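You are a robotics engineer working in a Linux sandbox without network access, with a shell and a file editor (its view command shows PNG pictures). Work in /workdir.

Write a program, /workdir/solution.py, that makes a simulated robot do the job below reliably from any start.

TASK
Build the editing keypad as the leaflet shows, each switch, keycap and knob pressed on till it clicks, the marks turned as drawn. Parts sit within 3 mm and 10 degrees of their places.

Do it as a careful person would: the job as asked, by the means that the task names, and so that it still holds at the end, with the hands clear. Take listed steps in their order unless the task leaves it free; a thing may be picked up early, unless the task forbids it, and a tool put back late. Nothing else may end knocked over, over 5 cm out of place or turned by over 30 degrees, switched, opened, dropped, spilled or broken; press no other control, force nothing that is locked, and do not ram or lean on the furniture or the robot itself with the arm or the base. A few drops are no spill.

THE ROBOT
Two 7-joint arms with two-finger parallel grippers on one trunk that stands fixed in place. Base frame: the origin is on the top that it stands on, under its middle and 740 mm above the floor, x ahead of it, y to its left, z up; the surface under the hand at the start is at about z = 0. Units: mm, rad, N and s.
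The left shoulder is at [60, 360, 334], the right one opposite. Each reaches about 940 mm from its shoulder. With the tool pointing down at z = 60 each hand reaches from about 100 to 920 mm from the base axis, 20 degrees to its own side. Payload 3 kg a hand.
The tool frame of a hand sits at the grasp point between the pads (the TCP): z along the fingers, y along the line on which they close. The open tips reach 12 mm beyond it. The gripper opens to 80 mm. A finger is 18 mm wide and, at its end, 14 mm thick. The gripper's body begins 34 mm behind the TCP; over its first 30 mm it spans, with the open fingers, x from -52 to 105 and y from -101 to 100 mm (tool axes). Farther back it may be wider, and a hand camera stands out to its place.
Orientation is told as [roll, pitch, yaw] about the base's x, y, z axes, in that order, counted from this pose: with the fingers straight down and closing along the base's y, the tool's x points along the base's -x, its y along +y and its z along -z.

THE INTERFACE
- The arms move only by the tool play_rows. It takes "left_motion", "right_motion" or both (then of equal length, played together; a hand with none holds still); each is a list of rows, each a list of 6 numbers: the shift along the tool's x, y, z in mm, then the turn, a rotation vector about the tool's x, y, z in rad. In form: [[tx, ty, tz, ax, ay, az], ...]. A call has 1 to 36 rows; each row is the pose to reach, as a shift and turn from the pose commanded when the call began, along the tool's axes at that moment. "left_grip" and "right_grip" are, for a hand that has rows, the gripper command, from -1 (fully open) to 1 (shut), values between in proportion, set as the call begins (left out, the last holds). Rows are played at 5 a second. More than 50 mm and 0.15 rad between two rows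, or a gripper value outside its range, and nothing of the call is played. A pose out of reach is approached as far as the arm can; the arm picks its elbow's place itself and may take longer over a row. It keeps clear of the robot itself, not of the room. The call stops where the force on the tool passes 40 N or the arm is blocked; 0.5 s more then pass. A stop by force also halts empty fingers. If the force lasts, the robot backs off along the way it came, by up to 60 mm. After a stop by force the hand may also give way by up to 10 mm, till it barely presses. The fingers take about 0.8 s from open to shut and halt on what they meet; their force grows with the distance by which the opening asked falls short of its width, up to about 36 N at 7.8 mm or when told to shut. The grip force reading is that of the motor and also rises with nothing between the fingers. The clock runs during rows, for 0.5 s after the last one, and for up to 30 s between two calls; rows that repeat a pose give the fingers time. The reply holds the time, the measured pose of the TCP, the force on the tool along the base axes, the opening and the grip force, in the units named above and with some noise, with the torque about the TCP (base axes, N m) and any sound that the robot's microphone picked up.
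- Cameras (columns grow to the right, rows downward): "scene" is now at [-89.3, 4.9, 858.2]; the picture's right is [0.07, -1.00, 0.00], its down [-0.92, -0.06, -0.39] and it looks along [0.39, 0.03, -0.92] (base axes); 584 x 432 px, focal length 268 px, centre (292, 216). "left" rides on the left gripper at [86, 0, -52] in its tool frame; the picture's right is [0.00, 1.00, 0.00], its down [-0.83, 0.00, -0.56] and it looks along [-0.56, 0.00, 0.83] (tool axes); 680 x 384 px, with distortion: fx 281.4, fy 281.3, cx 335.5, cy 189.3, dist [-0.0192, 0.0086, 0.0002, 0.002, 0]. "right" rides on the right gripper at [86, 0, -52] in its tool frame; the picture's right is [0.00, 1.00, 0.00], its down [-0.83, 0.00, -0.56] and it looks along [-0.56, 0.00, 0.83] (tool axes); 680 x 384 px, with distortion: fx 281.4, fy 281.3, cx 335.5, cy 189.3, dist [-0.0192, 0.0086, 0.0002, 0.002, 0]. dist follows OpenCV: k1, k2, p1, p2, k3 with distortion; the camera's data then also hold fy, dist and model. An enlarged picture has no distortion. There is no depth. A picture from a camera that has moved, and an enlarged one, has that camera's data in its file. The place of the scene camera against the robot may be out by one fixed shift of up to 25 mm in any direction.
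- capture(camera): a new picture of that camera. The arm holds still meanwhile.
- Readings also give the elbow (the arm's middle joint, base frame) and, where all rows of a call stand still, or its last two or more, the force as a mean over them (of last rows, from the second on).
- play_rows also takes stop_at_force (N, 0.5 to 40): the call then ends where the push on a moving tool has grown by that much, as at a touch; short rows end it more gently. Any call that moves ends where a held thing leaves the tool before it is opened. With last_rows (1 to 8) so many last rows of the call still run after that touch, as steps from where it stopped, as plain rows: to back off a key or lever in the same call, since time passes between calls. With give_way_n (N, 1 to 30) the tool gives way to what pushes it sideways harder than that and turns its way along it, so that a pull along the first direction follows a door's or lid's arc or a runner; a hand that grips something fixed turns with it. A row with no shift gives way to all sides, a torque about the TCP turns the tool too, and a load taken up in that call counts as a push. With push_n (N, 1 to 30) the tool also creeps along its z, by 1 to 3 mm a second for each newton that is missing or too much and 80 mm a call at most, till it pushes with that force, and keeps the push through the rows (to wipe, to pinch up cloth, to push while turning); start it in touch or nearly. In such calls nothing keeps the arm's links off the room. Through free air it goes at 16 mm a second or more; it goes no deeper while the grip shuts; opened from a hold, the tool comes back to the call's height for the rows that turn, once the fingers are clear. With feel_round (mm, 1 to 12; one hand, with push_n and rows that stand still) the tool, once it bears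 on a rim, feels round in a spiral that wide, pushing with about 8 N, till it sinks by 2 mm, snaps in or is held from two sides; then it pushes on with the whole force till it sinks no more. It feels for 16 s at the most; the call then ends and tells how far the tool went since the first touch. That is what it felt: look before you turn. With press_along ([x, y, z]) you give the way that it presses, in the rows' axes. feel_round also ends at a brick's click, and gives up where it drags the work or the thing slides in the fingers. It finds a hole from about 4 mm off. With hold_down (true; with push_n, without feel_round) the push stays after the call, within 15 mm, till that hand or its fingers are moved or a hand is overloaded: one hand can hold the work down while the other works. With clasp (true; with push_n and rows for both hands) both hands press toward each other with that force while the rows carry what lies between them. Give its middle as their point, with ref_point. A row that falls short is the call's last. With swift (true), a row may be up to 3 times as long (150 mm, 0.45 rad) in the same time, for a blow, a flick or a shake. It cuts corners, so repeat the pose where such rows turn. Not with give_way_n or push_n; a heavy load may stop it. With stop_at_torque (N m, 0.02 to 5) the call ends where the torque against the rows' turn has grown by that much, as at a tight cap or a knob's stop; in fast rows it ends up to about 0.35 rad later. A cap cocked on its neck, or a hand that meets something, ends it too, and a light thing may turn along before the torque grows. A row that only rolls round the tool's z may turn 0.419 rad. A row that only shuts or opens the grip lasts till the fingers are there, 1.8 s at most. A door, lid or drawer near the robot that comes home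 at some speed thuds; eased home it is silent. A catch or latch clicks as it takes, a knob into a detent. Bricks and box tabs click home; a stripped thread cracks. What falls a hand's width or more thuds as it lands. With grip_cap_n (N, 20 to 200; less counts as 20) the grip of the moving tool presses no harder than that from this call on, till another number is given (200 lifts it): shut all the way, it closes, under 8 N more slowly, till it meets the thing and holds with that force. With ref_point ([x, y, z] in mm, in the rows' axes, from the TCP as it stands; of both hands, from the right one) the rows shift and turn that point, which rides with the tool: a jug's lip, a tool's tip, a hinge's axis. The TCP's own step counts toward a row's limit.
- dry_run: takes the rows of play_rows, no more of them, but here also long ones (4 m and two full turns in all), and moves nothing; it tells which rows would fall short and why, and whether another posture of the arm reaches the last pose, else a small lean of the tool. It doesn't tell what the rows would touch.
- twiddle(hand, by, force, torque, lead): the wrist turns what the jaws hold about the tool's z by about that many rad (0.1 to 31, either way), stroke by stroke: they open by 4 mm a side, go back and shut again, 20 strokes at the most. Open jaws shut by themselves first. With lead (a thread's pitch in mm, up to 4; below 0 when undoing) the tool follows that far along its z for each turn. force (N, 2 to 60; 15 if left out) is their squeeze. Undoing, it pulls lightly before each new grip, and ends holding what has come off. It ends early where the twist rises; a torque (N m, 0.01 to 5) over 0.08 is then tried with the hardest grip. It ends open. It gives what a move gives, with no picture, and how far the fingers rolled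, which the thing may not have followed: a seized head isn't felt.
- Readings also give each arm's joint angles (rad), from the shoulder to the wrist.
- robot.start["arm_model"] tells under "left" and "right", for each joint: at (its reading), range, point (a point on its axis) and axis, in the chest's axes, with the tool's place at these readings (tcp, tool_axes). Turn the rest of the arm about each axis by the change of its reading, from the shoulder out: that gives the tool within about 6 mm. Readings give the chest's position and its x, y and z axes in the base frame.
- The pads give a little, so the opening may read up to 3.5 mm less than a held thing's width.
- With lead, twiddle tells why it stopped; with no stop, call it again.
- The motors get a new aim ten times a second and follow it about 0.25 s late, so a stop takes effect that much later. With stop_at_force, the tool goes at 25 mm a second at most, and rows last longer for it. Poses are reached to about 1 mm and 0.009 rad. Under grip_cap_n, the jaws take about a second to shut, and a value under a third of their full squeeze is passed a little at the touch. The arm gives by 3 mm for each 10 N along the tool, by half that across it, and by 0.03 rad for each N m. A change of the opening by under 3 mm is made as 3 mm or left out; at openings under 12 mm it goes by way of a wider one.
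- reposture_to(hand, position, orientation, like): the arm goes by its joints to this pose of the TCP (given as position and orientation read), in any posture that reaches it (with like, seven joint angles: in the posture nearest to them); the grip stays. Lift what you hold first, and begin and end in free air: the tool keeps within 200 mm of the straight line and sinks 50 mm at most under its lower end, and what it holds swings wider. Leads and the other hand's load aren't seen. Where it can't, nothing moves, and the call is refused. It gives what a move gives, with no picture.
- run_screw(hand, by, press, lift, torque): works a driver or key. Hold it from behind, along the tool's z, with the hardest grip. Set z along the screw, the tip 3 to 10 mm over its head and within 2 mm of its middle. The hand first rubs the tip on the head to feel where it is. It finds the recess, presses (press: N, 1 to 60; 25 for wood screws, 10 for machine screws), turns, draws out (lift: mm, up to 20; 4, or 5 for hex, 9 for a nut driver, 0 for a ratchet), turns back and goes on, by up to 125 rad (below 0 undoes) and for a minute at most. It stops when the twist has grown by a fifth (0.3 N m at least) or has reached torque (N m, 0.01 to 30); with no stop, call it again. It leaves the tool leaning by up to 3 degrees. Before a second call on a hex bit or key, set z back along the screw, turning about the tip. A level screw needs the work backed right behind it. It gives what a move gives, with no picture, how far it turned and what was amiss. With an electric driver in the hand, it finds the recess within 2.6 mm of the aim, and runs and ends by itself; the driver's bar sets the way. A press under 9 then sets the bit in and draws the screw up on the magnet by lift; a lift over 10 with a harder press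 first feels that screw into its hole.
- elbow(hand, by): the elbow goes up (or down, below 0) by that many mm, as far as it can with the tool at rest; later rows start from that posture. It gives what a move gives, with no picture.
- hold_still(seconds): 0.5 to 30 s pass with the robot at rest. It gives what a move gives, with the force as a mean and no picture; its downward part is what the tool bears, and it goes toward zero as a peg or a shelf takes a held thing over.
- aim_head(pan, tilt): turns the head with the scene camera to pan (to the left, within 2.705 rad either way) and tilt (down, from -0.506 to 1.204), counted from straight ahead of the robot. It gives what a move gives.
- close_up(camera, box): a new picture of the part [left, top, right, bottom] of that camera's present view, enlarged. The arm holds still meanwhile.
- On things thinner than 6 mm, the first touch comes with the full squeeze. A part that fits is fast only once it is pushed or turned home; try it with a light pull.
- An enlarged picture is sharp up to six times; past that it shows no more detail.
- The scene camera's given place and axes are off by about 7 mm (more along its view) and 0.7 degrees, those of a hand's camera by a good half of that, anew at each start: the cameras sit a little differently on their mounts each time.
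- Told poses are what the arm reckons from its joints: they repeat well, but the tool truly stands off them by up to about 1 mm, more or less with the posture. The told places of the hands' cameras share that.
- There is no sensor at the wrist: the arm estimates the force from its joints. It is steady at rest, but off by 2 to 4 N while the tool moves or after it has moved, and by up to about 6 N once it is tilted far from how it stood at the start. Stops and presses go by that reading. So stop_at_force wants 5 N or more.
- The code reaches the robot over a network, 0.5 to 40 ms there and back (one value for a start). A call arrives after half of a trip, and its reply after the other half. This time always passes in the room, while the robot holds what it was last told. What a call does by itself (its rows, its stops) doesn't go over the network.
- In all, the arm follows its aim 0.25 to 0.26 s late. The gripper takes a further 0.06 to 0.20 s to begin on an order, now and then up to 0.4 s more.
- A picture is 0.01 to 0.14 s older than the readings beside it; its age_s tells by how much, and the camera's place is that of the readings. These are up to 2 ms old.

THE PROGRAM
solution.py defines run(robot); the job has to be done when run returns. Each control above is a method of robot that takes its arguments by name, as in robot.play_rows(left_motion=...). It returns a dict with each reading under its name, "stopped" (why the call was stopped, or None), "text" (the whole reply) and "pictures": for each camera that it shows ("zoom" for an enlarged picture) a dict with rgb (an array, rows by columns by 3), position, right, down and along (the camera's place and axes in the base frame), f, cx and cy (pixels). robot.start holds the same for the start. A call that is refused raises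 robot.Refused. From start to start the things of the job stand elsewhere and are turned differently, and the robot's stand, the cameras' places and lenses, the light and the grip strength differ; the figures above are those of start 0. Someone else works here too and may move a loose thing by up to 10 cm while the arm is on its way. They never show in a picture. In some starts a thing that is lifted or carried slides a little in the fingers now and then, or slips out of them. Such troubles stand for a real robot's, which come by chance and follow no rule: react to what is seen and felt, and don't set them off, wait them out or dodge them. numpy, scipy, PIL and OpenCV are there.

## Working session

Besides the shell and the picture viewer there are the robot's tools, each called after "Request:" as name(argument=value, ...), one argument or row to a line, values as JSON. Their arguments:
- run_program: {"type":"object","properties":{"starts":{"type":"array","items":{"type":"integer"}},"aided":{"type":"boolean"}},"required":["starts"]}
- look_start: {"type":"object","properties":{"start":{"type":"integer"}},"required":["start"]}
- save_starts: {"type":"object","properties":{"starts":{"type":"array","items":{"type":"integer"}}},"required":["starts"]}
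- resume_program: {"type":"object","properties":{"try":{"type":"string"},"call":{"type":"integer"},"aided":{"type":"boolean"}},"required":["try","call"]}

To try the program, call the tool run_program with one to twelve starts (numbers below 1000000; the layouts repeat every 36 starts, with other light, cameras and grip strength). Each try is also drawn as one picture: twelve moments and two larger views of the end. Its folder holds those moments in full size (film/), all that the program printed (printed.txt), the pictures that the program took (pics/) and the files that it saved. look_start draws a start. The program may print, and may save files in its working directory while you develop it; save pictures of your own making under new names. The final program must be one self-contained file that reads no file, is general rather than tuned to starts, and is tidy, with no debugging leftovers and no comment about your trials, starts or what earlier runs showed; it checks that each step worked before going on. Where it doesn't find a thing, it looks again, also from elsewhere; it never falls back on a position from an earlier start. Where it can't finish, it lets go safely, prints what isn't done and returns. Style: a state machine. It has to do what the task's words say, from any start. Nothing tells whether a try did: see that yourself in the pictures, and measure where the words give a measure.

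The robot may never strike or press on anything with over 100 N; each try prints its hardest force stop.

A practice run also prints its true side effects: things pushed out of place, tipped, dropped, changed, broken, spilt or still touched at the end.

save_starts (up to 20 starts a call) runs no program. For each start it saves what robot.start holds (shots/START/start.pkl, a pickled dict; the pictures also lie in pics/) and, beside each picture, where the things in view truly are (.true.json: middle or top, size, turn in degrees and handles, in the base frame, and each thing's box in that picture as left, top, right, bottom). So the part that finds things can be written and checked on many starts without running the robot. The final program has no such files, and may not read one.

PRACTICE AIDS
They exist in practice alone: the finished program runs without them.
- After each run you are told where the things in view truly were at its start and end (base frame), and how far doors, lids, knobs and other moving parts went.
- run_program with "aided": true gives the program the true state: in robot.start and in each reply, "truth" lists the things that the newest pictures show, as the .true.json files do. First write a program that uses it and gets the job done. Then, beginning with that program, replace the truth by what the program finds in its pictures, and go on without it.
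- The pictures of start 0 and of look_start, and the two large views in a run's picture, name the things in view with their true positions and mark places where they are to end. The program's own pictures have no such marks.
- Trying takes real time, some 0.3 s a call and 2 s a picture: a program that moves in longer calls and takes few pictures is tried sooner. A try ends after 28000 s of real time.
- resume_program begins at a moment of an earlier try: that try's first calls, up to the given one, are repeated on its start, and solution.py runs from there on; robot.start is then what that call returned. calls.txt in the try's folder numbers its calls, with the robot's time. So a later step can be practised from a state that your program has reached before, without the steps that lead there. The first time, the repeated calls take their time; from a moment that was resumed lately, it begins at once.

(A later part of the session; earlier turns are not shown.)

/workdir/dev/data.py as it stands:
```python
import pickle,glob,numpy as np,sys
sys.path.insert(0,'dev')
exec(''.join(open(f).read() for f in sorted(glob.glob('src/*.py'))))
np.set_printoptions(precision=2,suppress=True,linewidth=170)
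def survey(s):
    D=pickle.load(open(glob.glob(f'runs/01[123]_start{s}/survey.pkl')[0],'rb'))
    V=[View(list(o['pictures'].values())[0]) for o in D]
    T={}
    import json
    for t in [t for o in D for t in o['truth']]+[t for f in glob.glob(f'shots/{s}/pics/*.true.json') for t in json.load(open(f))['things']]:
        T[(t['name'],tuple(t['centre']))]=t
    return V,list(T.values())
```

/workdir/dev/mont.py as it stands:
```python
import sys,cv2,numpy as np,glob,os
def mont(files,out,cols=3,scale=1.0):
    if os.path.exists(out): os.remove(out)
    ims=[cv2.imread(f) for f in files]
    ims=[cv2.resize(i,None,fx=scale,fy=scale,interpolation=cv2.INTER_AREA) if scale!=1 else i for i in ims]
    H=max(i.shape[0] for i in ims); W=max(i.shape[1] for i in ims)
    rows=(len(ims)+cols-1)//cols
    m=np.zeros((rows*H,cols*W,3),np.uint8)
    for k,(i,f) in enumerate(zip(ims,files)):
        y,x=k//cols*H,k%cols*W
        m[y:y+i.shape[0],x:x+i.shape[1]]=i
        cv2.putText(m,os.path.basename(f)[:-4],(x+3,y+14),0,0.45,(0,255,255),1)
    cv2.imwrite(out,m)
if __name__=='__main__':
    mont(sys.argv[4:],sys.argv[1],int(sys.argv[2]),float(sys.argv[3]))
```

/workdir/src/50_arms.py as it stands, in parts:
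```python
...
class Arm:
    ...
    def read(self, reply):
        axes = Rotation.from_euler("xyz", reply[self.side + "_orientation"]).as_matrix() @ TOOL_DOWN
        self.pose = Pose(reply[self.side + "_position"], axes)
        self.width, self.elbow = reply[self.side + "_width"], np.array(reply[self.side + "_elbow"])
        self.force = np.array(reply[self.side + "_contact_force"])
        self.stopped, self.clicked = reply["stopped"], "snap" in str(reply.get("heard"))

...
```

```bash
cd /workdir; cat src/30_vision.py src/40_finding.py
```

```text
# ---------------------------------------------------------------- pictures

class View:
    """One picture with its camera. `fix` corrects the told place of the camera, along its own axes."""

    def __init__(self, picture, fix=np.zeros(6)):
        self.image = np.asarray(picture["rgb"], np.float32)
        left, _, right = np.linalg.svd(np.array([picture["right"], picture["down"], picture["along"]]).T)
        self.told = Pose(picture["position"], left @ right)
        self.camera = self.told.nudged(fix)
        self.focal = np.array([picture["f"], picture.get("fy", picture["f"])])
        self.centre = np.array([picture["cx"], picture["cy"]]) - 0.5
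        self.dist = picture.get("dist")
        self.size = np.array(self.image.shape[1::-1])

    def distort(self, xy):
        if self.dist is None:
            return xy
        k1, k2, p1, p2, k3 = self.dist
        x, y = np.clip(xy[..., 0], -2, 2), np.clip(xy[..., 1], -2, 2)
        r = x * x + y * y
        gain = r * (k1 + r * (k2 + r * k3))
        return xy + np.stack([x * gain + 2 * p1 * x * y + p2 * (r + 2 * x * x),
                              y * gain + p1 * (r + 2 * y * y) + 2 * p2 * x * y], -1)

    def project(self, points):
        local = (np.asarray(points, float) - self.camera.p) @ self.camera.R
        return self.centre + self.focal * self.distort(local[..., :2] / np.maximum(local[..., 2:], 1e-3))

    def on_level(self, pixels, z):
        wanted = xy = (np.asarray(pixels, float) - self.centre) / self.focal
        for _ in range(4):
            xy = xy + wanted - self.distort(xy)
        rays = np.concatenate([xy, np.ones_like(xy[..., :1])], -1) @ self.camera.R.T
        return self.camera.p + rays * (z - self.camera.p[2]) / np.minimum(rays[..., 2:], -1e-3)

    def inside(self, pixels, margin=0.0):
        return np.all((pixels >= margin) & (pixels <= self.size - 1 - margin), -1)

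    def scale(self, point):
        """Pixels per mm at a point."""
        return self.focal[0] / max(1.0, (point - self.camera.p) @ self.camera.R[:, 2])

    def sample(self, pixels, image=None):
        pixels = pixels.astype(np.float32)
        return cv2.remap(self.image if image is None else image, pixels[..., 0], pixels[..., 1],
                         cv2.INTER_LINEAR, borderMode=cv2.BORDER_REPLICATE)

    def flatten(self, pose, half, density):
        """The x-y plane of `pose` as seen square on (columns along x, rows along y), and where it is in view."""
        xs, ys = (np.arange(-round(h * density), round(h * density) + 1) / density for h in np.broadcast_to(half, 2))
        x, y = np.meshgrid(xs, ys)
        pixels = self.project(pose(np.stack([x, y, np.zeros_like(x)], -1)))
        blur = 0.4 * self.scale(pose.p) / density
        image = cv2.GaussianBlur(self.image, (0, 0), min(blur, 4.0)) if blur > 0.6 else self.image
        return self.sample(pixels, image), self.inside(pixels)


class Edges:
    """Points along the visible edges of a shape in one view, and where the picture shows those edges."""

    def __init__(self, view, shape, pose, screens=()):
        self.view = view
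        eye = pose.inverse()(view.camera.p)
        outlines = [solid.points[cv2.convexHull(view.project(pose(solid.points)).astype(np.float32),
                                                returnPoints=False)[:, 0]] for solid in shape.solids]
        points, tangents, contrasts, owners = [], [], [], []
        for index, (outline, contrast) in enumerate([(outline, ANY) for outline in outlines] + shape.marks):
            sides = np.roll(outline, -1, 0) - outline
            lengths = np.linalg.norm(sides, axis=1)
            counts = np.maximum((lengths > 0.6) * 1, (lengths / shape.spacing - 0.8).astype(int))
            side = np.repeat(np.arange(len(outline)), counts)
            share = (np.arange(len(side)) - (np.cumsum(counts) - counts)[side] + 1) / (counts[side] + 1)
            points.append(outline[side] + sides[side] * share[:, None])
            tangents.append(sides[side] / lengths[side, None])
            contrasts += [contrast] * len(side)
            owners += [index] * len(side)
        points = np.vstack(points)
        seen = (pose(points) - view.camera.p) @ view.camera.R[:, 2] > 20
        for index, solid in enumerate(shape.solids):
            seen &= ~solid.hides(eye, points, 0.1 if solid.points[:, 2].max() > 15 else -0.08) | np.equal(owners, index)
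        for solid in shape.covers:
            seen &= ~solid.hides(eye, points)
        for solid, place in screens:
            back = place.inverse()
            seen &= ~solid.hides(back(view.camera.p), back(pose(points)), 0.5)
        self.points, self.tangents, self.contrasts = points[seen], np.vstack(tangents)[seen], np.array(contrasts)[seen]
        self.marked = self.contrasts.any(1)

    def measure(self, pose, reach):
        """Looks across each edge, `reach` mm to both sides, for the sharpest change of colour."""
        view = self.view
        pixels = view.project(pose(self.points))
        self.scale = view.scale(pose(np.average(self.points, 0, view.inside(pixels) + 1e-6)))
        along = view.project(pose(self.points + 0.1 * self.tangents)) - pixels
        along /= np.linalg.norm(along, axis=1, keepdims=True) + 1e-9
        self.normals = np.stack([along[:, 1], -along[:, 0]], 1)
        span = max(2.0, round(reach * self.scale))
        offsets = np.arange(-span - 2.5, span + 2.6, 0.5)
        across = pixels[:, None] + offsets[None, :, None] * self.normals[:, None]
        spread = max(0.6, 0.12 * self.scale)
        profile = sum(view.sample(across + k * spread * along[:, None]) for k in (-1, 0, 1)) / 3
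        slope = ndimage.gaussian_filter1d(profile, 2.0, axis=1, order=1) * 2
        grey = slope.mean(2, keepdims=True)
        strength = np.where(self.marked[:, None], (slope * self.contrasts[:, None]).sum(2),
                            np.linalg.norm(slope - 0.4 * grey, axis=2))
        favoured = strength * (1 - 0.3 * (offsets / span) ** 2)
        best, rows = favoured[:, 5:-5].argmax(1) + 5, np.arange(len(pixels))
        before, peak, after = (strength[rows, best + k] for k in (-1, 0, 1))
        fine = 0.5 * (before - after) / np.minimum(before - 2 * peak + after, -1e-6)
        self.in_view = view.inside(pixels, span + 2)
        self.found = pixels + (offsets[best] + 0.5 * np.clip(fine, -1, 1))[:, None] * self.normals
        clearness = np.clip(peak / (0.06 * profile.mean((1, 2)) + 2.0), 0, 1)
        self.weights = clearness * (np.abs(fine) < 1.5) * self.in_view * np.where(self.marked, 1.0, 0.5)

    def misses(self, pose):
        return ((self.view.project(pose(self.points)) - self.found) * self.normals).sum(1) / self.scale

    def agreement(self, pose, marked):
        """The share of the marks' (or outlines') points in view that lie on a clear edge."""
        chosen = (self.marked == marked) & self.in_view
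        good = (np.abs(self.misses(pose)) < max(0.25, 0.7 / self.scale)) & (self.weights > (0.3 if marked else 0.12))
        return float(good[chosen].sum() / max(chosen.sum(), 12))


ON_TABLE = np.array([5, 5, 0.001, 1e-5, 1e-5, 1.0])


def fit(views, shape, guess, leeway=ON_TABLE, reaches=(1.2, 0.6, 0.3), screens=()):
    """The pose near `guess` at which the shape's edges lie on those of the pictures.
    `leeway` is how far each of its six coordinates may be expected to be off."""
    pose, step = guess, np.zeros(6)
    deltas = np.diag([0.02, 0.02, 0.02, 0.002, 0.002, 0.002])
    for reach in reaches:
        edges = [Edges(view, shape, pose, screens) for view in views]
        edges = [edge for edge in edges if len(edge.points)]
        if not edges:
            return guess, []
        for edge in edges:
            edge.measure(pose, reach)
        weights = np.concatenate([edge.weights for edge in edges])

        def misses(at):
            placed = guess.nudged(at)
            return np.concatenate([edge.misses(placed) for edge in edges])

        slopes = np.stack([(misses(step + delta) - misses(step)) / delta.sum() for delta in deltas], 1)
        for tolerance in np.array([1.0, 0.5, 0.3, 0.2, 0.2]) * reach:
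            miss = misses(step)
            trust = weights / (1 + (miss / tolerance) ** 2) ** 2 / 0.3 ** 2
            normal = slopes.T @ (slopes * trust[:, None]) + np.diag(leeway ** -2.0)
            step = step - np.linalg.solve(normal, slopes.T @ (trust * miss) + step / leeway ** 2)
        pose = guess.nudged(step)
    return pose, edges


def agreement(edges, pose, marked=True):
    return min((edge.agreement(pose, marked) for edge in edges), default=0.0)




# ---------------------------------------------------------------- finding things

TABLE_AREA = np.array([(-100.0, -560.0), (680.0, 680.0)])


class Part:
    """A loose part as last seen."""

    def __init__(self, kind, pose, score):
        self.kind, self.pose, self.score = kind, pose, score


class MarkBank:
    """The marks of all kinds at all turns, as small pictures to compare with."""

    DENSITY, HALF, LEVEL = 1.5, 10, 11.0

    def __init__(self):
        size = 2 * self.HALF + 1
        self.window = np.hypot(*(np.mgrid[:size, :size] - self.HALF)) <= 6.8 * self.DENSITY
        self.entries = [(kind, yaw) for kind in KINDS if kind.shape.marks
                        for yaw in np.arange(0, kind.period - 0.01, np.radians(10))]
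        masks = []
        for kind, yaw in self.entries:
            mask = np.zeros((8 * size, 8 * size), np.uint8)
            for outline, _ in kind.shape.marks:
                corners = 8 * (Pose.flat(0, 0, 0, yaw)(outline)[:, :2] * self.DENSITY + self.HALF) + 3.5
                cv2.fillPoly(mask, [np.round(16 * corners).astype(np.int32)], 255, shift=4)
            mask = cv2.resize(mask, (size, size), interpolation=cv2.INTER_AREA) / np.float32(255)
            masks.append(cv2.GaussianBlur(mask, (0, 0), 0.6)[self.window])
        self.shares = np.mean(masks, 1)
        self.masks = np.array(masks) - self.shares[:, None]
        self.power = (self.masks ** 2).sum(1)
        blurred = np.array([(1, 0), (0.15, 0.85)])
        self.colours = np.log(np.array([blurred @ kind.colours for kind, _ in self.entries]) + 45)

    def scan(self, image, seen):
        """Rows of (score, column, row, entry), best first, wherever a mark and its colours match."""
        kernel = self.window.astype(np.float32) / self.window.sum()
        mean = cv2.filter2D(image, -1, kernel)
        spread = (cv2.filter2D(image ** 2, -1, kernel) - mean ** 2).sum(2)
        whole = cv2.erode(seen.astype(np.uint8), np.ones(kernel.shape, np.uint8), borderValue=0) > 0
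        spots = np.argwhere((spread > (0.2 * mean.mean(2) + 2) ** 2) & whole)
        windows = np.lib.stride_tricks.sliding_window_view(image, kernel.shape, (0, 1))
        hits = [np.zeros((0, 4))]
        for rows, columns in (spots[k:k + 3000].T for k in range(0, len(spots), 3000)):
            values = windows[rows - self.HALF, columns - self.HALF][..., self.window]
            steps = (values.reshape(-1, values.shape[2]) @ self.masks.T / self.power).reshape(len(rows), 3, -1)
            explained = (steps ** 2).sum(1) * self.power / ((spread[rows, columns, None] + 60) * self.window.sum())
            spot, entry = np.nonzero(explained > 0.45)
            step = steps[spot, :, entry]
            body = mean[rows[spot], columns[spot]] - step * self.shares[entry, None]
            odd = np.log(np.maximum(np.stack([body, body + step], 1), 0) + 45) - self.colours[entry]
            hue = odd - odd.mean(2, keepdims=True)
            mismatch = (((odd[:, 0] - odd[:, 1]).mean(1) / 0.9) ** 2 + (hue[:, 0] ** 2).sum(1) / 0.55 ** 2
                        + ((hue[:, 0] - hue[:, 1]) ** 2).sum(1) / 0.7 ** 2)
            hits.append(np.c_[explained[spot, entry] * np.exp(-mismatch), columns[spot], rows[spot], entry])
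        hits = np.vstack(hits)
        hits = hits[hits[:, 0] > 0.45]
        return hits[np.argsort(-hits[:, 0])]


MARKS = MarkBank()


def find_parts(view, centre, half):
    """The parts that stand upright on the table within `half` of `centre`."""
    image, seen = view.flatten(Pose((*centre[:2], MARKS.LEVEL)), np.add(half, 16), MARKS.DENSITY)
    middle = (np.array(image.shape[1::-1]) - 1) / 2
    parts = []

    def add(kind, pixel, height, yaws, reaches):
        seen_at = np.r_[centre[:2] + (pixel - middle) / MARKS.DENSITY, MARKS.LEVEL]
        x, y, _ = view.on_level(view.project(seen_at), height)
        fits = [fit([view], kind.shape, Pose.flat(x, y, 0, yaw), reaches=reaches) for yaw in yaws]
        parts.append(max((Part(kind, pose, likeness(kind, pose, edges)) for pose, edges in fits),
                         key=lambda part: part.score))

    hits = MARKS.scan(image, seen)
    while len(hits):
        distances = np.linalg.norm(hits[:, 1:3] - hits[0, 1:3], axis=1) / MARKS.DENSITY
        kind, yaws = MARKS.entries[int(hits[0, 3])][0], []
        for entry in hits[(distances < 2) & (hits[:, 0] > 0.88 * hits[0, 0]), 3]:
            rival, yaw = MARKS.entries[int(entry)]
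            if rival is kind and all(abs(wrap(yaw - other, kind.period)) > 0.3 for other in yaws):
                yaws.append(yaw)
        add(kind, hits[0, 1:3], kind.face, yaws[:5], (1.2, 0.6, 0.3))
        hits = hits[distances > 12]
    grey = np.log(image.mean(2) + 10)
    darkness = cv2.GaussianBlur(grey, (0, 0), 20 * MARKS.DENSITY) - cv2.GaussianBlur(grey, (0, 0), 6 * MARKS.DENSITY)
    for row, column in np.argwhere((darkness == cv2.dilate(darkness, np.ones((31, 31)))) & (darkness > 0.25) & seen):
        patch = cv2.getRectSubPix(image, (17, 17), (float(column), float(row)))
        if np.ptp(np.median(patch, (0, 1))) < 30 and np.percentile(patch, 95) < 2 * np.median(patch) + 25:
            add(KNOB, np.array([column, row]), KNOB.top / 2, [0.0], (4, 2, 1, 0.5))
    return distinct([part for part in parts if part.score > 0.55])


def likeness(kind, pose, edges):
    """From 0 to 1, how well the pictures bear out a fitted part."""
    outline = agreement(edges, pose, False)
    return (outline + agreement(edges, pose)) / 2 if kind.shape.marks else outline


def distinct(parts):
    kept = []
    for part in sorted(parts, key=lambda part: -part.score):
        if all(np.linalg.norm(part.pose.p[:2] - other.pose.p[:2]) > 13 for other in kept):
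            kept.append(part)
    return kept


def footprint(view, z=0.0):
    """Middle and half size of the piece of table that a view shows."""
    corners = view.on_level(rectangle(0, view.size[0], 0, view.size[1]), z)[:, :2]
    low, high = np.maximum(corners.min(0), TABLE_AREA[0]), np.minimum(corners.max(0), TABLE_AREA[1])
    return (low + high) / 2, np.maximum((high - low) / 2, 1)


def find_leaflet(view):
    """The pose of the leaflet: the board whose foot and lower sides best part white paper from its surroundings."""
    slope = np.array([LEAFLET_DEPTH, 0, LEAFLET_HEIGHT]) / np.hypot(LEAFLET_DEPTH, LEAFLET_HEIGHT)
    foot = [np.array([0, y, 0]) for y in np.linspace(-200, 200, 15)]
    sides = [up * slope + (0, side * LEAFLET_HALF, 0) for side in (-1, 1) for up in np.linspace(10, 130, 7)]
    inward = 6 * np.array([slope] * len(foot) + [(0, -np.sign(point[1]), 0) for point in sides])
    white = np.log(cv2.GaussianBlur(view.image.min(2), (0, 0), 0.7) + 10)
    places = np.mgrid[280:720:6, -300:500:8, 0:1].reshape(3, -1).T
    best = (0.1, None)
    for yaw in np.radians(np.arange(-12, 13, 2.0)):
        inner, outer = (view.sample(view.project(places[:, None] + Pose.flat(0, 0, 0, yaw)(foot + sides + k * inward)),
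                                    white) for k in (1, -1))
        scores = np.clip(inner - outer, -0.1, 0.3).mean(1)
        if scores.max() > best[0]:
            best = (scores.max(), Pose.flat(*places[scores.argmax()], yaw))
    if best[1] is None:
        return None
    return fit([view], LEAFLET, best[1], np.array([10, 10, 1e-3, 1e-5, 1e-5, 0.05]), (8, 5))[0]


def guess_case(view, centre, half, count=3):
    """Likely poses of the case: where the picture is busy at its rim and slots, and plain between them."""
    density, margin = 0.6, 125
    image, seen = view.flatten(Pose((*centre[:2], PLATE_Z + 2)), np.add(half, margin), density)
    logs = cv2.GaussianBlur(np.log(image + 25), (0, 0), 1.0)
    slope = np.sqrt(sum(cv2.Sobel(logs, -1, *way, scale=0.125) ** 2 for way in ((1, 0), (0, 1))).sum(2))
    busy = np.where(seen, np.clip(slope / 0.06, 0.2, 1), 0.4).astype(np.float32)
    size = round(margin * density)
    grid = np.stack([*np.meshgrid(*[np.arange(-size, size + 1) / density] * 2), np.zeros((2 * size + 1,) * 2)], -1)
    rim = (np.abs(grid[..., :2]) - CASE_HALF).max(2)
    slot = np.minimum(np.abs(grid[..., None, :2] - SOCKETS).max(3).min(2) - 9.5,
                      np.linalg.norm(grid[..., None, :2] - SHAFTS, axis=3).min(2) - 7)
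    pattern = np.zeros(rim.shape, np.float32)
    for area, weight in ((np.abs(rim) < 2.5, 1), (slot < 0, 1.5), ((rim < -5) & (slot > 2), -2.5)):
        pattern[area] = weight / area.sum()
    guesses = []
    for degrees in range(0, 360, 3):
        turned = cv2.warpAffine(pattern, cv2.getRotationMatrix2D((size, size), -degrees, 1), pattern.shape)
        scores = cv2.matchTemplate(busy, turned, cv2.TM_CCORR)
        _, score, _, at = cv2.minMaxLoc(scores)
        x, y = centre[:2] + (at - (np.array(scores.shape[::-1]) - 1) / 2) / density
        guesses.append((score, Pose.flat(x, y, 0, np.radians(degrees))))
    kept = []
    for _, pose in sorted(guesses, key=lambda guess: -guess[0]):
        if all(np.linalg.norm(pose.p - other.p) > 20 or abs(wrap(pose.yaw - other.yaw)) > 0.3 for other in kept):
            kept.append(pose)
    return kept[:count]


def fit_case(view, shape, guesses, screens=(), height=1.0):
    """The best fit of the case from these guesses, or None if the picture bears none of them out.
    `height` is how far off the view's idea of the table's height may be."""
    best = (0.0, None)
    for guess in guesses:
        pose, _ = fit([view], shape, guess, np.array([8, 8, height, 1e-5, 1e-5, 0.05]), (5, 2.5, 1.2), screens)
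        pose, edges = fit([view], shape, pose, np.array([2, 2, height, 5e-4, 5e-4, 0.02]), (0.8, 0.5), screens)
        score = min(agreement(edges, pose), 1.3 * agreement(edges, pose, False) + 0.1)
        best = max(best, (score, pose), key=lambda entry: entry[0])
        if score > 0.8:
            break
    fit_case.score = best[0]
    return best[1] if best[0] > 0.55 else None


def calibrate(views, shape, case, leeway, screens=()):
    """Refines together the views' common camera fix and the case's pose. `leeway` is how far the six
    coordinates of the one, then the other, may be off. The views' cameras are corrected in place."""
    fix = views[0].told.step_to(views[0].camera)
    state = np.r_[fix, np.zeros(6)]
    for reach in (4, 2, 1, 0.6):
        placed = case.nudged(state[6:])
        edges = [Edges(view, shape, placed, screen) for view, screen in zip(views, screens or [()] * len(views))]
        for edge in edges:
            edge.measure(placed, reach)

        def misses(trial):
            for view in views:
                view.camera = view.told.nudged(trial[:6])
            return np.concatenate([np.sqrt(edge.weights) * edge.misses(case.nudged(trial[6:])) for edge in edges]
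                                  + [trial / leeway * 3])

        count = sum(len(edge.points) for edge in edges)

        def robust(trial):
            miss = misses(trial)
            miss[:count] /= (1 + (2 * miss[:count] / reach) ** 2) ** 0.4
            return miss

        state = least_squares(robust, state, x_scale=leeway, max_nfev=12).x
        misses(state)
    return state[:6], case.nudged(state[6:])
```

```bash
cd /workdir; cat src/50_arms.py; cat data.py; cat mont.py; cat survey_run.py; ls runs/016_start0/pics
```

```text
# ---------------------------------------------------------------- arms

def stance(position, yaw, pitch=0.0):
    """A pose of the tool as (x, y, z, yaw, pitch)."""
    return np.r_[position, yaw, pitch]


def pose_of(at):
    return tool_pose(at[:3], at[3], at[4])


def at_level(at, z):
    return np.r_[at[:2], z, at[3:]]


def zoom_box(view, points, margin):
    """The part of a camera's view that holds these points with `margin` mm round them."""
    pixels = view.project(points)
    pad = margin * view.scale(np.mean(points, 0))
    low, high = pixels.min(0) - pad, pixels.max(0) + pad
    half = view.size / 2 * np.clip(((high - low) / view.size).max(), 1 / 6, 1)
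    middle = np.clip((low + high) / 2, half, view.size - half)
    return [int(round(value)) for value in np.r_[middle - half, middle + half]]


class Arm:
    """One arm with its gripper and camera."""

    def __init__(self, robot, side):
        self.robot, self.side, self.sign = robot, side, 1 if side == "left" else -1
        self.shoulder = np.array(robot.start["arm_model"][side]["point"][0][:2])
        self.read(robot.start)
        self.aim = self.pose
        self.lens = View(robot.start["pictures"][side])
        self.mount = self.pose.inverse() @ self.lens.told
        self.fix, self.calibrated = np.zeros(6), False
        self.ready = stance((400, 190 * self.sign, 170), 0)
        self.park = stance((330, 560 * self.sign, 240), 0.6 * self.sign)

    def read(self, reply):
        axes = Rotation.from_euler("xyz", reply[self.side + "_orientation"]).as_matrix() @ TOOL_DOWN
        self.pose = Pose(reply[self.side + "_position"], axes)
        self.width, self.elbow = reply[self.side + "_width"], np.array(reply[self.side + "_elbow"])
        self.force = np.array(reply[self.side + "_contact_force"])
        self.stopped, self.clicked = reply["stopped"], "snap" in str(reply.get("heard"))

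    @property
    def at(self):
        return stance(self.aim.p, self.aim.yaw, np.arcsin(self.aim.R[2, 0]))

    def bearing(self, at):
        return np.arctan2(*(at[:2] - self.shoulder)[::-1])

    def wound(self, at):
        """The same stance with its yaw counted within the range of the wrist."""
        middle = self.bearing(at) - self.sign * QUARTER / 2
        return np.r_[at[:3], middle + wrap(at[3] - middle), at[4]]

    def trace(self, path, step, swing):
        """Stances along the path from where the arm is, no more than `step` mm and `swing` rad apart."""
        here, trace = self.wound(self.at), []
        for there in map(self.wound, path):
            if np.linalg.norm(there[:2] - here[:2]) < 30 and abs(wrap(there[3] - here[3])) < 0.3:
                there[3] = here[3] + wrap(there[3] - here[3])
            count = max(1, int(np.ceil(max(np.linalg.norm((there - here)[:3]) / step,
                                           np.linalg.norm((there - here)[3:]) / swing))))
            trace += list(np.linspace(here, there, count + 1)[1:])
            here = there
        return trace

    def rows(self, trace):
        return {self.side + "_motion": [self.aim.step_to(pose_of(at)).tolist() for at in trace]}

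    def trouble(self, path):
        """What keeps the arm from following the path, or None."""
        try:
            return self.robot.dry_run(**self.rows(self.trace(path, 150, 0.7))).get(self.side + " hand would fall short")
        except self.robot.Refused as refusal:
            return str(refusal)

    def move(self, *path, opening=None, step=45.0, **options):
        """Follows the path; tells whether the tool got to its end."""
        trace = self.trace(path, step, 0.135)
        if opening is not None:
            options[self.side + "_grip"] = 1 - opening / 40
        for first in range(0, len(trace), 36):
            piece = trace[first:first + 36]
            self.read(self.robot.play_rows(**self.rows(piece), **options))
            self.aim = pose_of(piece[-1])
            miss = self.aim.step_to(self.pose)
            astray = max(np.linalg.norm(miss[:3]) / 2.5, np.linalg.norm(miss[3:]) / 0.025)
            if self.stopped or astray > 1 or "push_n" in options:
                self.aim = self.pose
            if self.stopped or astray > 3:
                return False
        return True

    def reposture(self, at):
        """Goes to a stance in free air with the elbow up; tells whether that was possible."""
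        at = self.wound(at)
        reach, rise = np.linalg.norm(at[:2] - self.shoulder) - 88, at[2] - 127
        span = min(np.hypot(reach, rise), 715)
        lift = np.arctan2(reach, rise) - np.arccos(np.clip((span ** 2 - 47600) / (653 * span), -1, 1)) - 0.255
        bend = np.pi + 0.467 - np.arccos(np.clip((260900 - span ** 2) / 256600, -1, 1))
        like = [-self.sign * self.bearing(at), lift, 0, min(bend, 3), 0, np.pi - lift - bend,
                self.sign * (at[3] - self.bearing(at))]
        try:
            self.read(self.robot.reposture_to(hand=self.side, position=at[:3].tolist(), like=list(map(float, like)),
                                              orientation=[0.0, float(at[4]), float(wrap(at[3]))]))
        except self.robot.Refused:
            return False
        self.aim = self.pose
        return not self.stopped

    def look(self, points=None, margin=0.0):
        """A picture from the hand's camera, enlarged round `points` if they are given."""
        if points is None:
            return View(self.robot.capture(camera=self.side)["pictures"][self.side], self.fix)
        self.lens.camera = (self.pose @ self.mount).nudged(self.fix)
        box = zoom_box(self.lens, np.array(points), margin)
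        return View(self.robot.close_up(camera=self.side, box=box)["pictures"]["zoom"], self.fix)

    def tool_in(self, view):
        return view.told @ self.mount.inverse()
000_left.json
000_left.png
000_right.json
000_right.png
000_scene.json
000_scene.png
010_zoom.json
010_zoom.png
012_zoom.json
012_zoom.png
015_zoom.json
015_zoom.png
018_zoom.json
018_zoom.pngcat: data.py: No such file or directory
cat: mont.py: No such file or directory
cat: survey_run.py: No such file or directory
```

```bash
cd /workdir; ls dev; cat dev/data.py dev/mont.py dev/survey_run.py dev/eval_parts.py; cat runs/016_start0/printed.txt | head -50; ls runs/016_start0; nproc; free -g
```

```text
base.py
cal0.npy
data.py
eval_parts.py
exp.py
mont.py
survey_run.py
t1.py
t2.py
t3.py
t4.py
t5.py
vis.py
import pickle,glob,numpy as np,sys
sys.path.insert(0,'dev')
exec(''.join(open(f).read() for f in sorted(glob.glob('src/*.py'))))
np.set_printoptions(precision=2,suppress=True,linewidth=170)
def survey(s):
    D=pickle.load(open(glob.glob(f'runs/01[123]_start{s}/survey.pkl')[0],'rb'))
    V=[View(list(o['pictures'].values())[0]) for o in D]
    T={}
    import json
    for t in [t for o in D for t in o['truth']]+[t for f in glob.glob(f'shots/{s}/pics/*.true.json') for t in json.load(open(f))['things']]:
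        T[(t['name'],tuple(t['centre']))]=t
    return V,list(T.values())
import sys,cv2,numpy as np,glob,os
def mont(files,out,cols=3,scale=1.0):
    if os.path.exists(out): os.remove(out)
    ims=[cv2.imread(f) for f in files]
    ims=[cv2.resize(i,None,fx=scale,fy=scale,interpolation=cv2.INTER_AREA) if scale!=1 else i for i in ims]
    H=max(i.shape[0] for i in ims); W=max(i.shape[1] for i in ims)
    rows=(len(ims)+cols-1)//cols
    m=np.zeros((rows*H,cols*W,3),np.uint8)
    for k,(i,f) in enumerate(zip(ims,files)):
        y,x=k//cols*H,k%cols*W
        m[y:y+i.shape[0],x:x+i.shape[1]]=i
        cv2.putText(m,os.path.basename(f)[:-4],(x+3,y+14),0,0.45,(0,255,255),1)
    cv2.imwrite(out,m)
if __name__=='__main__':
    mont(sys.argv[4:],sys.argv[1],int(sys.argv[2]),float(sys.argv[3]))

import pickle
def read_pose(o,h): return Pose(o[h+'_position'],Rotation.from_euler('xyz',o[h+'_orientation']).as_matrix()@TOOL_DOWN)
def run(robot):
    cur={h:read_pose(robot.start,h) for h in ('left','right')}
    rows={}
    for h,s in (('left',1),('right',-1)):
        a=cur[h]; b=Pose([min(a.p[0],380),a.p[1],a.p[2]],a.R); c=tool_pose([300,s*620,260],s*0.8)
        r=[]
        for p,q,n in ((a,b,7),(b,c,13)):
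            d=p.step_to(q); r+=[list(a.step_to(p.nudged(d*(i+1)/n))) for i in range(n)]
        rows[h+'_motion']=r+[r[-1]]
    o=robot.play_rows(**rows); print(o["stopped"])
    robot.aim_head(pan=0,tilt=1.2)
    o=robot.capture(camera='scene'); out=[o]; v=View(o['pictures']['scene'])
    uv=v.project([(x,y,0) for x in (-30,600) for y in (-460,600)])
    lo,hi=uv.min(0),uv.max(0)
    size=np.array([104,77]); n=np.ceil((hi-lo-12)/(size-12)).astype(int)
    for y in np.linspace(lo[1],hi[1]-size[1],n[1]):
        for x in np.linspace(lo[0],hi[0]-size[0],n[0]):
            out.append(robot.close_up(camera='scene',box=[int(x),int(y),int(x)+104,int(y)+77]))
    L=[t for o in [robot.start]+out for t in o["truth"] if t['name']=='leaflet'] if isinstance(o['truth'],list) else None
    c=v.project(L[0]['centre'] if L else [550,130,133])
    out.append(robot.close_up(camera='scene',box=[int(c[0])-73,int(c[1])-54,int(c[0])+73,int(c[1])+54]))
    pickle.dump([dict(pictures=o['pictures'],truth=o['truth']) for o in out],open('survey.pkl','wb'))
exec(open('dev/data.py').read())
import time
from collections import Counter
for s in range(20):
    V,T=survey(s); t0=time.time()
    P=distinct([p for v in V[1:-1] for p in find_parts(v,*footprint(v))])
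    TT=[t for t in T if t['name'] not in('leaflet','keypad case')]
    tp=np.array([t['centre'][:2] for t in TT]); pp=np.array([p.pose.p[:2] for p in P])
    d=np.linalg.norm(tp[:,None]-pp,axis=2); ok=d.min(1)<36; A=np.c_[pp[d.argmin(1)][ok],np.ones(ok.sum())]
    for _ in range(3):
        M=np.linalg.lstsq(A,tp[ok],rcond=None)[0]; q=np.c_[pp,np.ones(len(pp))]@M
        d=np.linalg.norm(tp[:,None]-q,axis=2); ok=d.min(1)<12; A=np.c_[pp[d.argmin(1)][ok],np.ones(ok.sum())]
    bad=[];ye=[]
    for t,row in zip(TT,d):
        p=P[row.argmin()]
        if row.min()>6 or p.kind.name.split()[-1] not in t['name'] or (p.kind.group=='keycap' and p.kind.name!=t['name']): bad.append((t['name'],t['centre'][:2]))
        elif p.kind.period: ye.append(abs(np.degrees(wrap(p.pose.yaw-np.radians(t['yaw']),p.kind.period))))
    c=Counter(p.kind.group for p in P)
    extra=[(p.kind.name[:5],*map(int,q[i]),round(p.score,2)) for i,p in enumerate(P) if d[:,i].min()>6 and p.score>.4]
    print(s,f'{time.time()-t0:.1f}s',c['switch'],c['keycap'],c['knob'],'yawerr',np.sort(ye)[-2:].round(),'minscore',round(min(P[i].score for i in d.argmin(1)),2),'miss',bad,'extra',extra)
-0.7 21.7 True -0.68 [-1.9  0.2 -0.3]
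-0.55 15.1 True -0.55 [-0.9 -0.6 -0.2]
-0.4 14.8 True -0.4 [-1.8  0.  -0.1]
0.5 15.2 True 0.5 [-2.8  1.7  2.9]
0.7 15.2 True 0.7 [-1.4  1.5  2.9]
0.85 14.8 True 0.85 [-2.8  1.9  3.6]
1.0 19.5 True 1.0 [-2.8  2.5  3.6]
calls.txt
film
film.png
hand.pkl
pics
printed.txt
solution.py
2
               total        used        free      shared  buff/cache   available
Mem:               3           0           3           0           0           3
Swap:              0           0           0
```

```bash
cd /workdir; python dev/mont.py /tmp/m.png 2 1 runs/016_start0/pics/010_zoom.png runs/016_start0/pics/012_zoom.png runs/016_start0/pics/015_zoom.png runs/016_start0/pics/018_zoom.png; cat /tmp/exp.py
```

```text
def run(robot):
    L,R=Arm(robot,'left'),Arm(robot,'right')
    for a in (L,R):
        a.move(np.r_[400,a.at[1:]]); a.reposture(a.park)
    R.reposture(stance((380,-200,150),0)); L.reposture(stance((380,130,260),-1.57,-.9))
    import pickle; out=[]
    for y,w in ((0,30),(0,80),(1.57,30),(-1.57,30)):
        R.move(stance((380,-200,150),y,0),stance((380,-200,150),y,0),opening=w); v=L.look([[380,-200,215]],95); out.append((v.image,v.camera.p,v.camera.R,v.focal,v.centre,R.pose.p,R.pose.R))
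    pickle.dump(out,open('hand.pkl','wb'))
    L.reposture(L.park)
    P=np.array([430,-310.])
    for p in (-.7,-.55,-.4,.5,.7,.85,1.0):
        s=stance((*P,80),0,p); R.move(s,opening=30)
        R.move(at_level(s,5),step=4,stop_at_force=7); print(p,R.pose.p[2],R.stopped is not None,R.at[4].round(2),R.force); R.move(s)
```

View /workdir/start0/pics/000_scene.png

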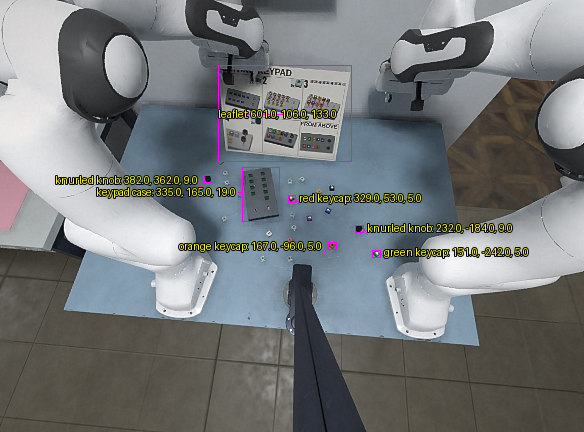

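View /tmp/m.png

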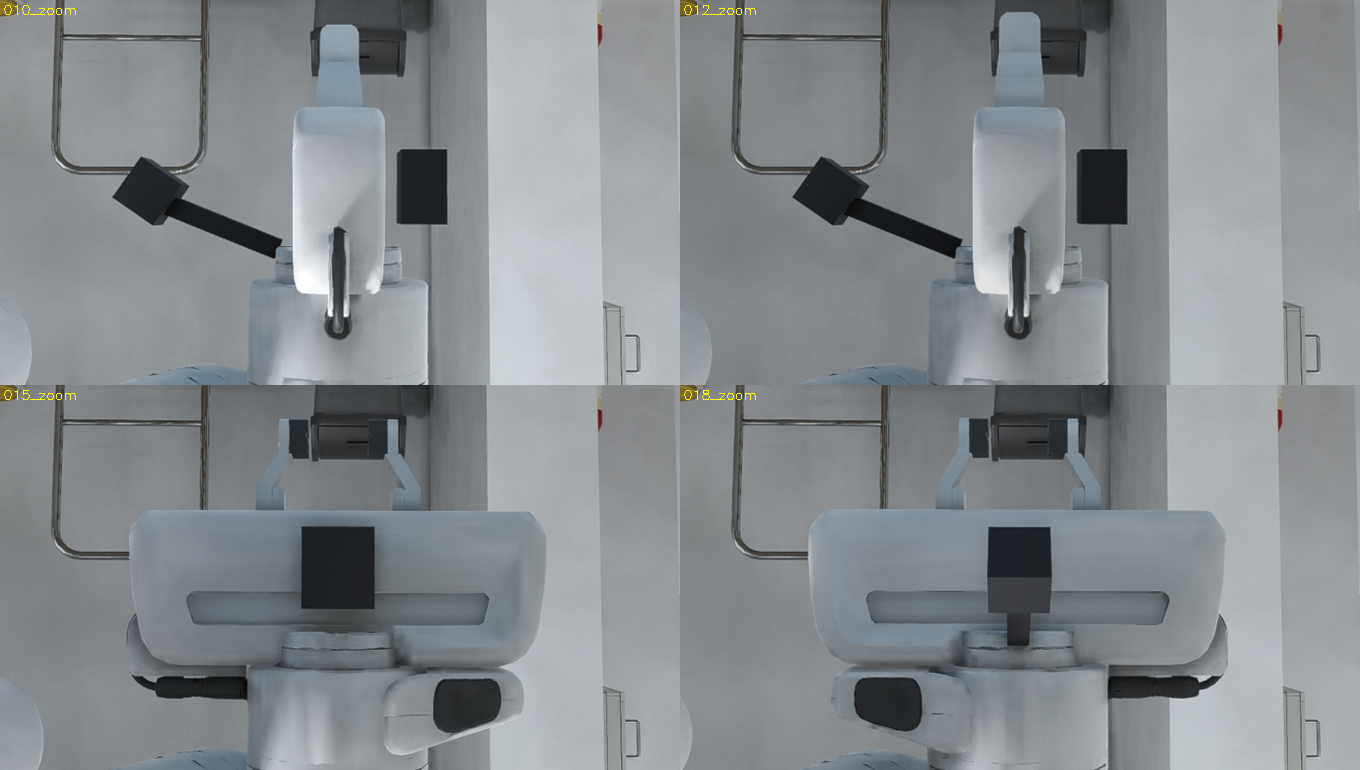

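```bash
cd /workdir; ls -ld --time-style=full-iso runs/012* runs/013* | awk '{print $7,$9}'; tail -3 runs/012_start5/calls.txt; cat > /tmp/a.py <<'E'
exec(open('dev/data.py').read())
for s in range(20):
    V,T=survey(s)
    c=[t for t in T if t['name']=='keypad case'][0]; l=[t for t in T if t['name']=='leaflet'][0]
    print(s,c['centre'],c['yaw'],l['centre'],l['yaw'])
print(c)
import pickle
st=pickle.load(open('shots/0/start.pkl','rb')); print(st.keys()); print(st['arm_model']['left'])
E
python /tmp/a.py; cat dev/exp.py | head -120
```

```text
17:17:52.992317981 runs/012_start10
17:17:42.332317532 runs/012_start2
17:17:57.856318186 runs/012_start3
17:17:56.684318137 runs/012_start4
17:18:07.552318595 runs/012_start5
17:17:58.408318210 runs/012_start6
17:17:35.092317226 runs/012_start7
17:17:37.396317323 runs/012_start8
17:17:40.196317442 runs/012_start9
17:18:38.196319888 runs/013_start11
17:18:37.140319843 runs/013_start12
17:18:54.912320593 runs/013_start13
17:18:35.192319761 runs/013_start14
17:18:48.188320309 runs/013_start15
17:18:48.312320315 runs/013_start16
17:18:49.272320355 runs/013_start17
17:18:36.656319823 runs/013_start18
17:18:46.184320225 runs/013_start19
14 6.5 s close_up
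15 6.5 s close_up
16 6.6 s close_up
0 [335.0, 165.0, 19.0] -165.0 [601.0, 106.0, 133.0] -92.0
1 [169.0, -67.0, 19.0] -128.0 [588.0, -4.0, 133.0] -89.0
2 [329.0, 152.0, 19.0] 86.0 [606.0, 179.0, 133.0] -90.0
3 [292.0, 54.0, 19.0] 170.0 [583.0, 157.0, 133.0] -87.0
4 [299.0, 189.0, 19.0] -93.0 [591.0, 232.0, 133.0] -88.0
5 [219.0, -44.0, 19.0] 162.0 [572.0, 29.0, 133.0] -86.0
6 [280.0, 190.0, 19.0] -90.0 [594.0, 165.0, 133.0] -88.0
7 [228.0, 258.0, 19.0] -112.0 [604.0, 185.0, 133.0] -89.0
8 [187.0, -74.0, 19.0] -23.0 [599.0, 61.0, 133.0] -92.0
9 [291.0, 54.0, 19.0] -96.0 [608.0, 36.0, 133.0] -90.0
10 [280.0, 90.0, 19.0] -90.0 [590.0, 1.0, 133.0] -91.0
import pickle
np.set_printoptions(precision=2,suppress=True,linewidth=200)
FIX=np.array([-0.35,2.563,0.89,-0.002,0.007,-0.003])
def read_pose(o,h): return Pose(o[h+'_position'],Rotation.from_euler('xyz',o[h+'_orientation']).as_matrix()@TOOL_DOWN)
class B:
    def __init__(s,robot,h):
        s.r=robot; s.h=h; s.cmd=read_pose(robot.start,h); s.o=robot.start
        s.pic=robot.start['pictures'][h]; s.mount=s.cmd.inverse()@View(s.pic).told
    def show(s,tag,o):
        h=s.h; s.o=o
        extra=[l for l in o['text'].split('\n') if not l.startswith(('left_','right_','chest','head','time','left joints','right joints'))]
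        if tag: print(f"  {tag} t={o['time']} p={o[h+'_position']} o={o[h+'_orientation']} F={o[h+'_contact_force']} w={o[h+'_width']} g={o[h+'_gripper_force']}",extra)
    def move(s,pose,tag='',width=None,step=45,hold=0,**kw):
        d=s.cmd.step_to(pose); n=int(max(1,np.ceil(np.linalg.norm(d[:3])/step),np.ceil(np.linalg.norm(d[3:])/.14)))
        rows=[list(d*(i+1)/n) for i in range(n)]; rows+=[rows[-1]]*hold
        k={s.h+'_motion':rows}
        if width is not None: k[s.h+'_grip']=1-width/40
        o=s.r.play_rows(**k,**kw); s.show(tag or ('!' if o['stopped'] else ''),o)
        s.cmd=read_pose(o,s.h) if o['stopped'] or 'push_n' in kw else pose
        return o
    def now(s): return read_pose(s.o,s.h)
    def look(s,pts,margin):
        v=View(s.pic); v.camera=s.now()@s.mount; uv=v.project(np.array(pts)); m=margin*v.scale(np.mean(pts,0))
        lo,hi=uv.min(0)-m,uv.max(0)+m; c=(lo+hi)/2; hw=max((hi-lo)[0]/2,(hi-lo)[1]/2*680/384,57); hw=min(hw,339); half=np.array([hw,hw*384/680]); c=np.clip(c,half,v.size-half)
        o=s.r.close_up(camera=s.h,box=[int(x) for x in np.r_[c-half,c+half]])
        return View(o['pictures']['zoom'],FIX)
    def tool(s,v): return v.told@s.mount.inverse()
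HOLES=Shape([],[at_height(square(SOCKET_HALF)+c,PLATE_Z) for c in SOCKETS],DARK,1.5)
FREE=np.array([5,5,3,1e-5,1e-5,1.])
def pick(b,kind,P,yaw,tyaw,tips=None,cap=None):
    tips=kind.tips if tips is None else tips
    tyaw=tyaw+wrap(np.radians(yaw)-tyaw,QUARTER)
    b.move(tool_pose([*b.cmd.p[:2],90],b.cmd.yaw),width=kind.width+12)
    b.move(tool_pose([*P,90],tyaw)); b.move(tool_pose([*P,55],tyaw),hold=2)
    v1=b.look([[*P,8]],20); p,e=fit([v1],kind.shape,Pose.flat(*P,.5,np.radians(yaw)),reaches=(2,1,.5,.3))
    print(' hover',p.p,np.degrees(p.yaw),agreement(e,p),agreement(e,p,False))
    if kind is not KNOB: tyaw+=wrap(p.yaw-tyaw,QUARTER)
    b.move(tool_pose([*p.p[:2],12.5+tips],tyaw),'down',hold=2)
    v2=b.look([[*P,8]],16); p,e=fit([v1,v2],kind.shape,p,FREE)
    print(' two views',p.p,np.degrees(p.yaw),agreement(e,p),agreement(e,p,False),'in tool',(b.tool(v2).inverse()@p).p)
    b.move(b.cmd,'shut',width=0,hold=2,**({'grip_cap_n':cap} if cap else {}))
    held=b.tool(v2).inverse()@p
    b.move(b.cmd.moved(UP*70),'up')
    return held
def inhand(b,v,kind,held):
    T=b.tool(v); g=T@held; g2=T@Pose(held.p*[1,0,1],held.R)
    p,e=fit([v],kind.shape,g2,np.array([1,1,.05,.03,.03,.03]))
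    p3,e3=fit([v],kind.shape,p,np.array([1,1,2,.03,.03,.03]),(.5,.3))
    print(' in hand',held.p,(T.inverse()@p).p,g.step_to(p)[3:]*57.3,agreement(e,p),agreement(e,p,False),'free z',(T.inverse()@p3).p)
    return T.inverse()@p
def settle(b,pose):
    b.move(pose,hold=2)
    for _ in range(2):
        err=pose.p-b.now().p
        if np.linalg.norm(err[:2])<0.15: break
        b.move(b.cmd.moved(err*[1,1,0]),hold=2)
    print('  settled',b.now().p-pose.p)
def approach(b,T,hs=(8,6,4,2)):
    c=np.zeros(3)
    for h in hs:
        b.move(T.moved(c+UP*h),step=2,stop_at_force=10); e=b.now().p-T.p-UP*h; c-=0.7*e*[1,1,0]
    print('  approach',e)
def place(b,kind,held,case,xy,z,off,how,k):
    cy=case.yaw+np.pi
    tgt=case([*xy,z])
    b.move(tool_pose([*tgt[:2],100],cy)); b.move(tool_pose([*tgt[:2],z+44],cy),hold=2)
    v=b.look([tgt,b.now()(held.p),b.now()([0,0,0])],22)
    if kind is SWITCH:
        c,e=fit([v],Shape([],HOLES.marks[k:],DARK,1.5),case,np.array([3,3,.01,1e-5,1e-5,.02]))
    elif kind is KNOB:
        c,e=fit([v],Shape([Solid((disc(3)+xy,26),(disc(3)+xy,37),(disc(2)+xy,38))]),case,np.array([3,3,.01,1e-5,1e-5,.001]))
    else:
        c,e=fit([v],Shape([],[at_height(square(3.47)+SOCKETS[j],30.8) for j in range(k,5)],TEAL),case,np.array([3,3,.01,1e-5,1e-5,.02]))
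    print(' case',c.p,np.degrees(c.yaw),agreement(e,c),agreement(e,c,False))
    held=inhand(b,v,kind,held)
    tgt=c([xy[0]+off[0],xy[1]+off[1],z-.45])
    T=tool_pose([0,0,0],c.yaw+np.pi); T=T.moved(tgt-T(held.p)); print(' contact at',T.p, 'bottom z = tcp -',held.p[2])
    approach(b,T)
    if how=='rows':
        for dz,f in ((22,6),(4,12),(6,20),(6,30)):
            o=b.move(b.cmd.moved(-UP*dz),f'rows {f}',step=1.5,stop_at_force=f)
            if 'heard' in o: break
    elif how=='give':
        for dz,f in ((22,6),(4,12),(6,20),(6,30)):
            o=b.move(b.cmd.moved(-UP*dz),f'give {f}',step=1.5,stop_at_force=f,give_way_n=2)
            if 'heard' in o: break
    else:
        b.move(b.cmd.moved(-UP*1.5))
        b.move(b.cmd,'feel',hold=3,push_n=22,feel_round=2.5)
    b.look([tgt],20)
    b.move(b.cmd,'open',width=kind.width+8,hold=1)
    b.move(b.cmd.moved(UP*45),hold=2); b.cmd=b.now()
    v=b.look([tgt],20)
    best=max([fit([v],Shape([],kind.shape.marks,kind.shape.contrast) if kind is not KNOB else kind.shape,c@Pose.flat(*xy,z-dz),np.array([.1,.1,5,.01,.01,.05]),(2,1,.5,.3)) for dz in np.arange(0,16,2.)],key=lambda r:agreement(r[1],r[0],kind is not KNOB))
    p,e=best
    print(' after',(c.inverse()@p).p,p.tilt,agreement(e,p,kind is not KNOB))Traceback (most recent call last):
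  File "/tmp/a.py", line 4, in <module>
    c=[t for t in T if t['name']=='keypad case'][0]; l=[t for t in T if t['name']=='leaflet'][0]
                                                       ~~~~~~~~~~~~~~~~~~~~~~~~~~~~~~~~~~~~~~^^^
IndexError: list index out of range
```

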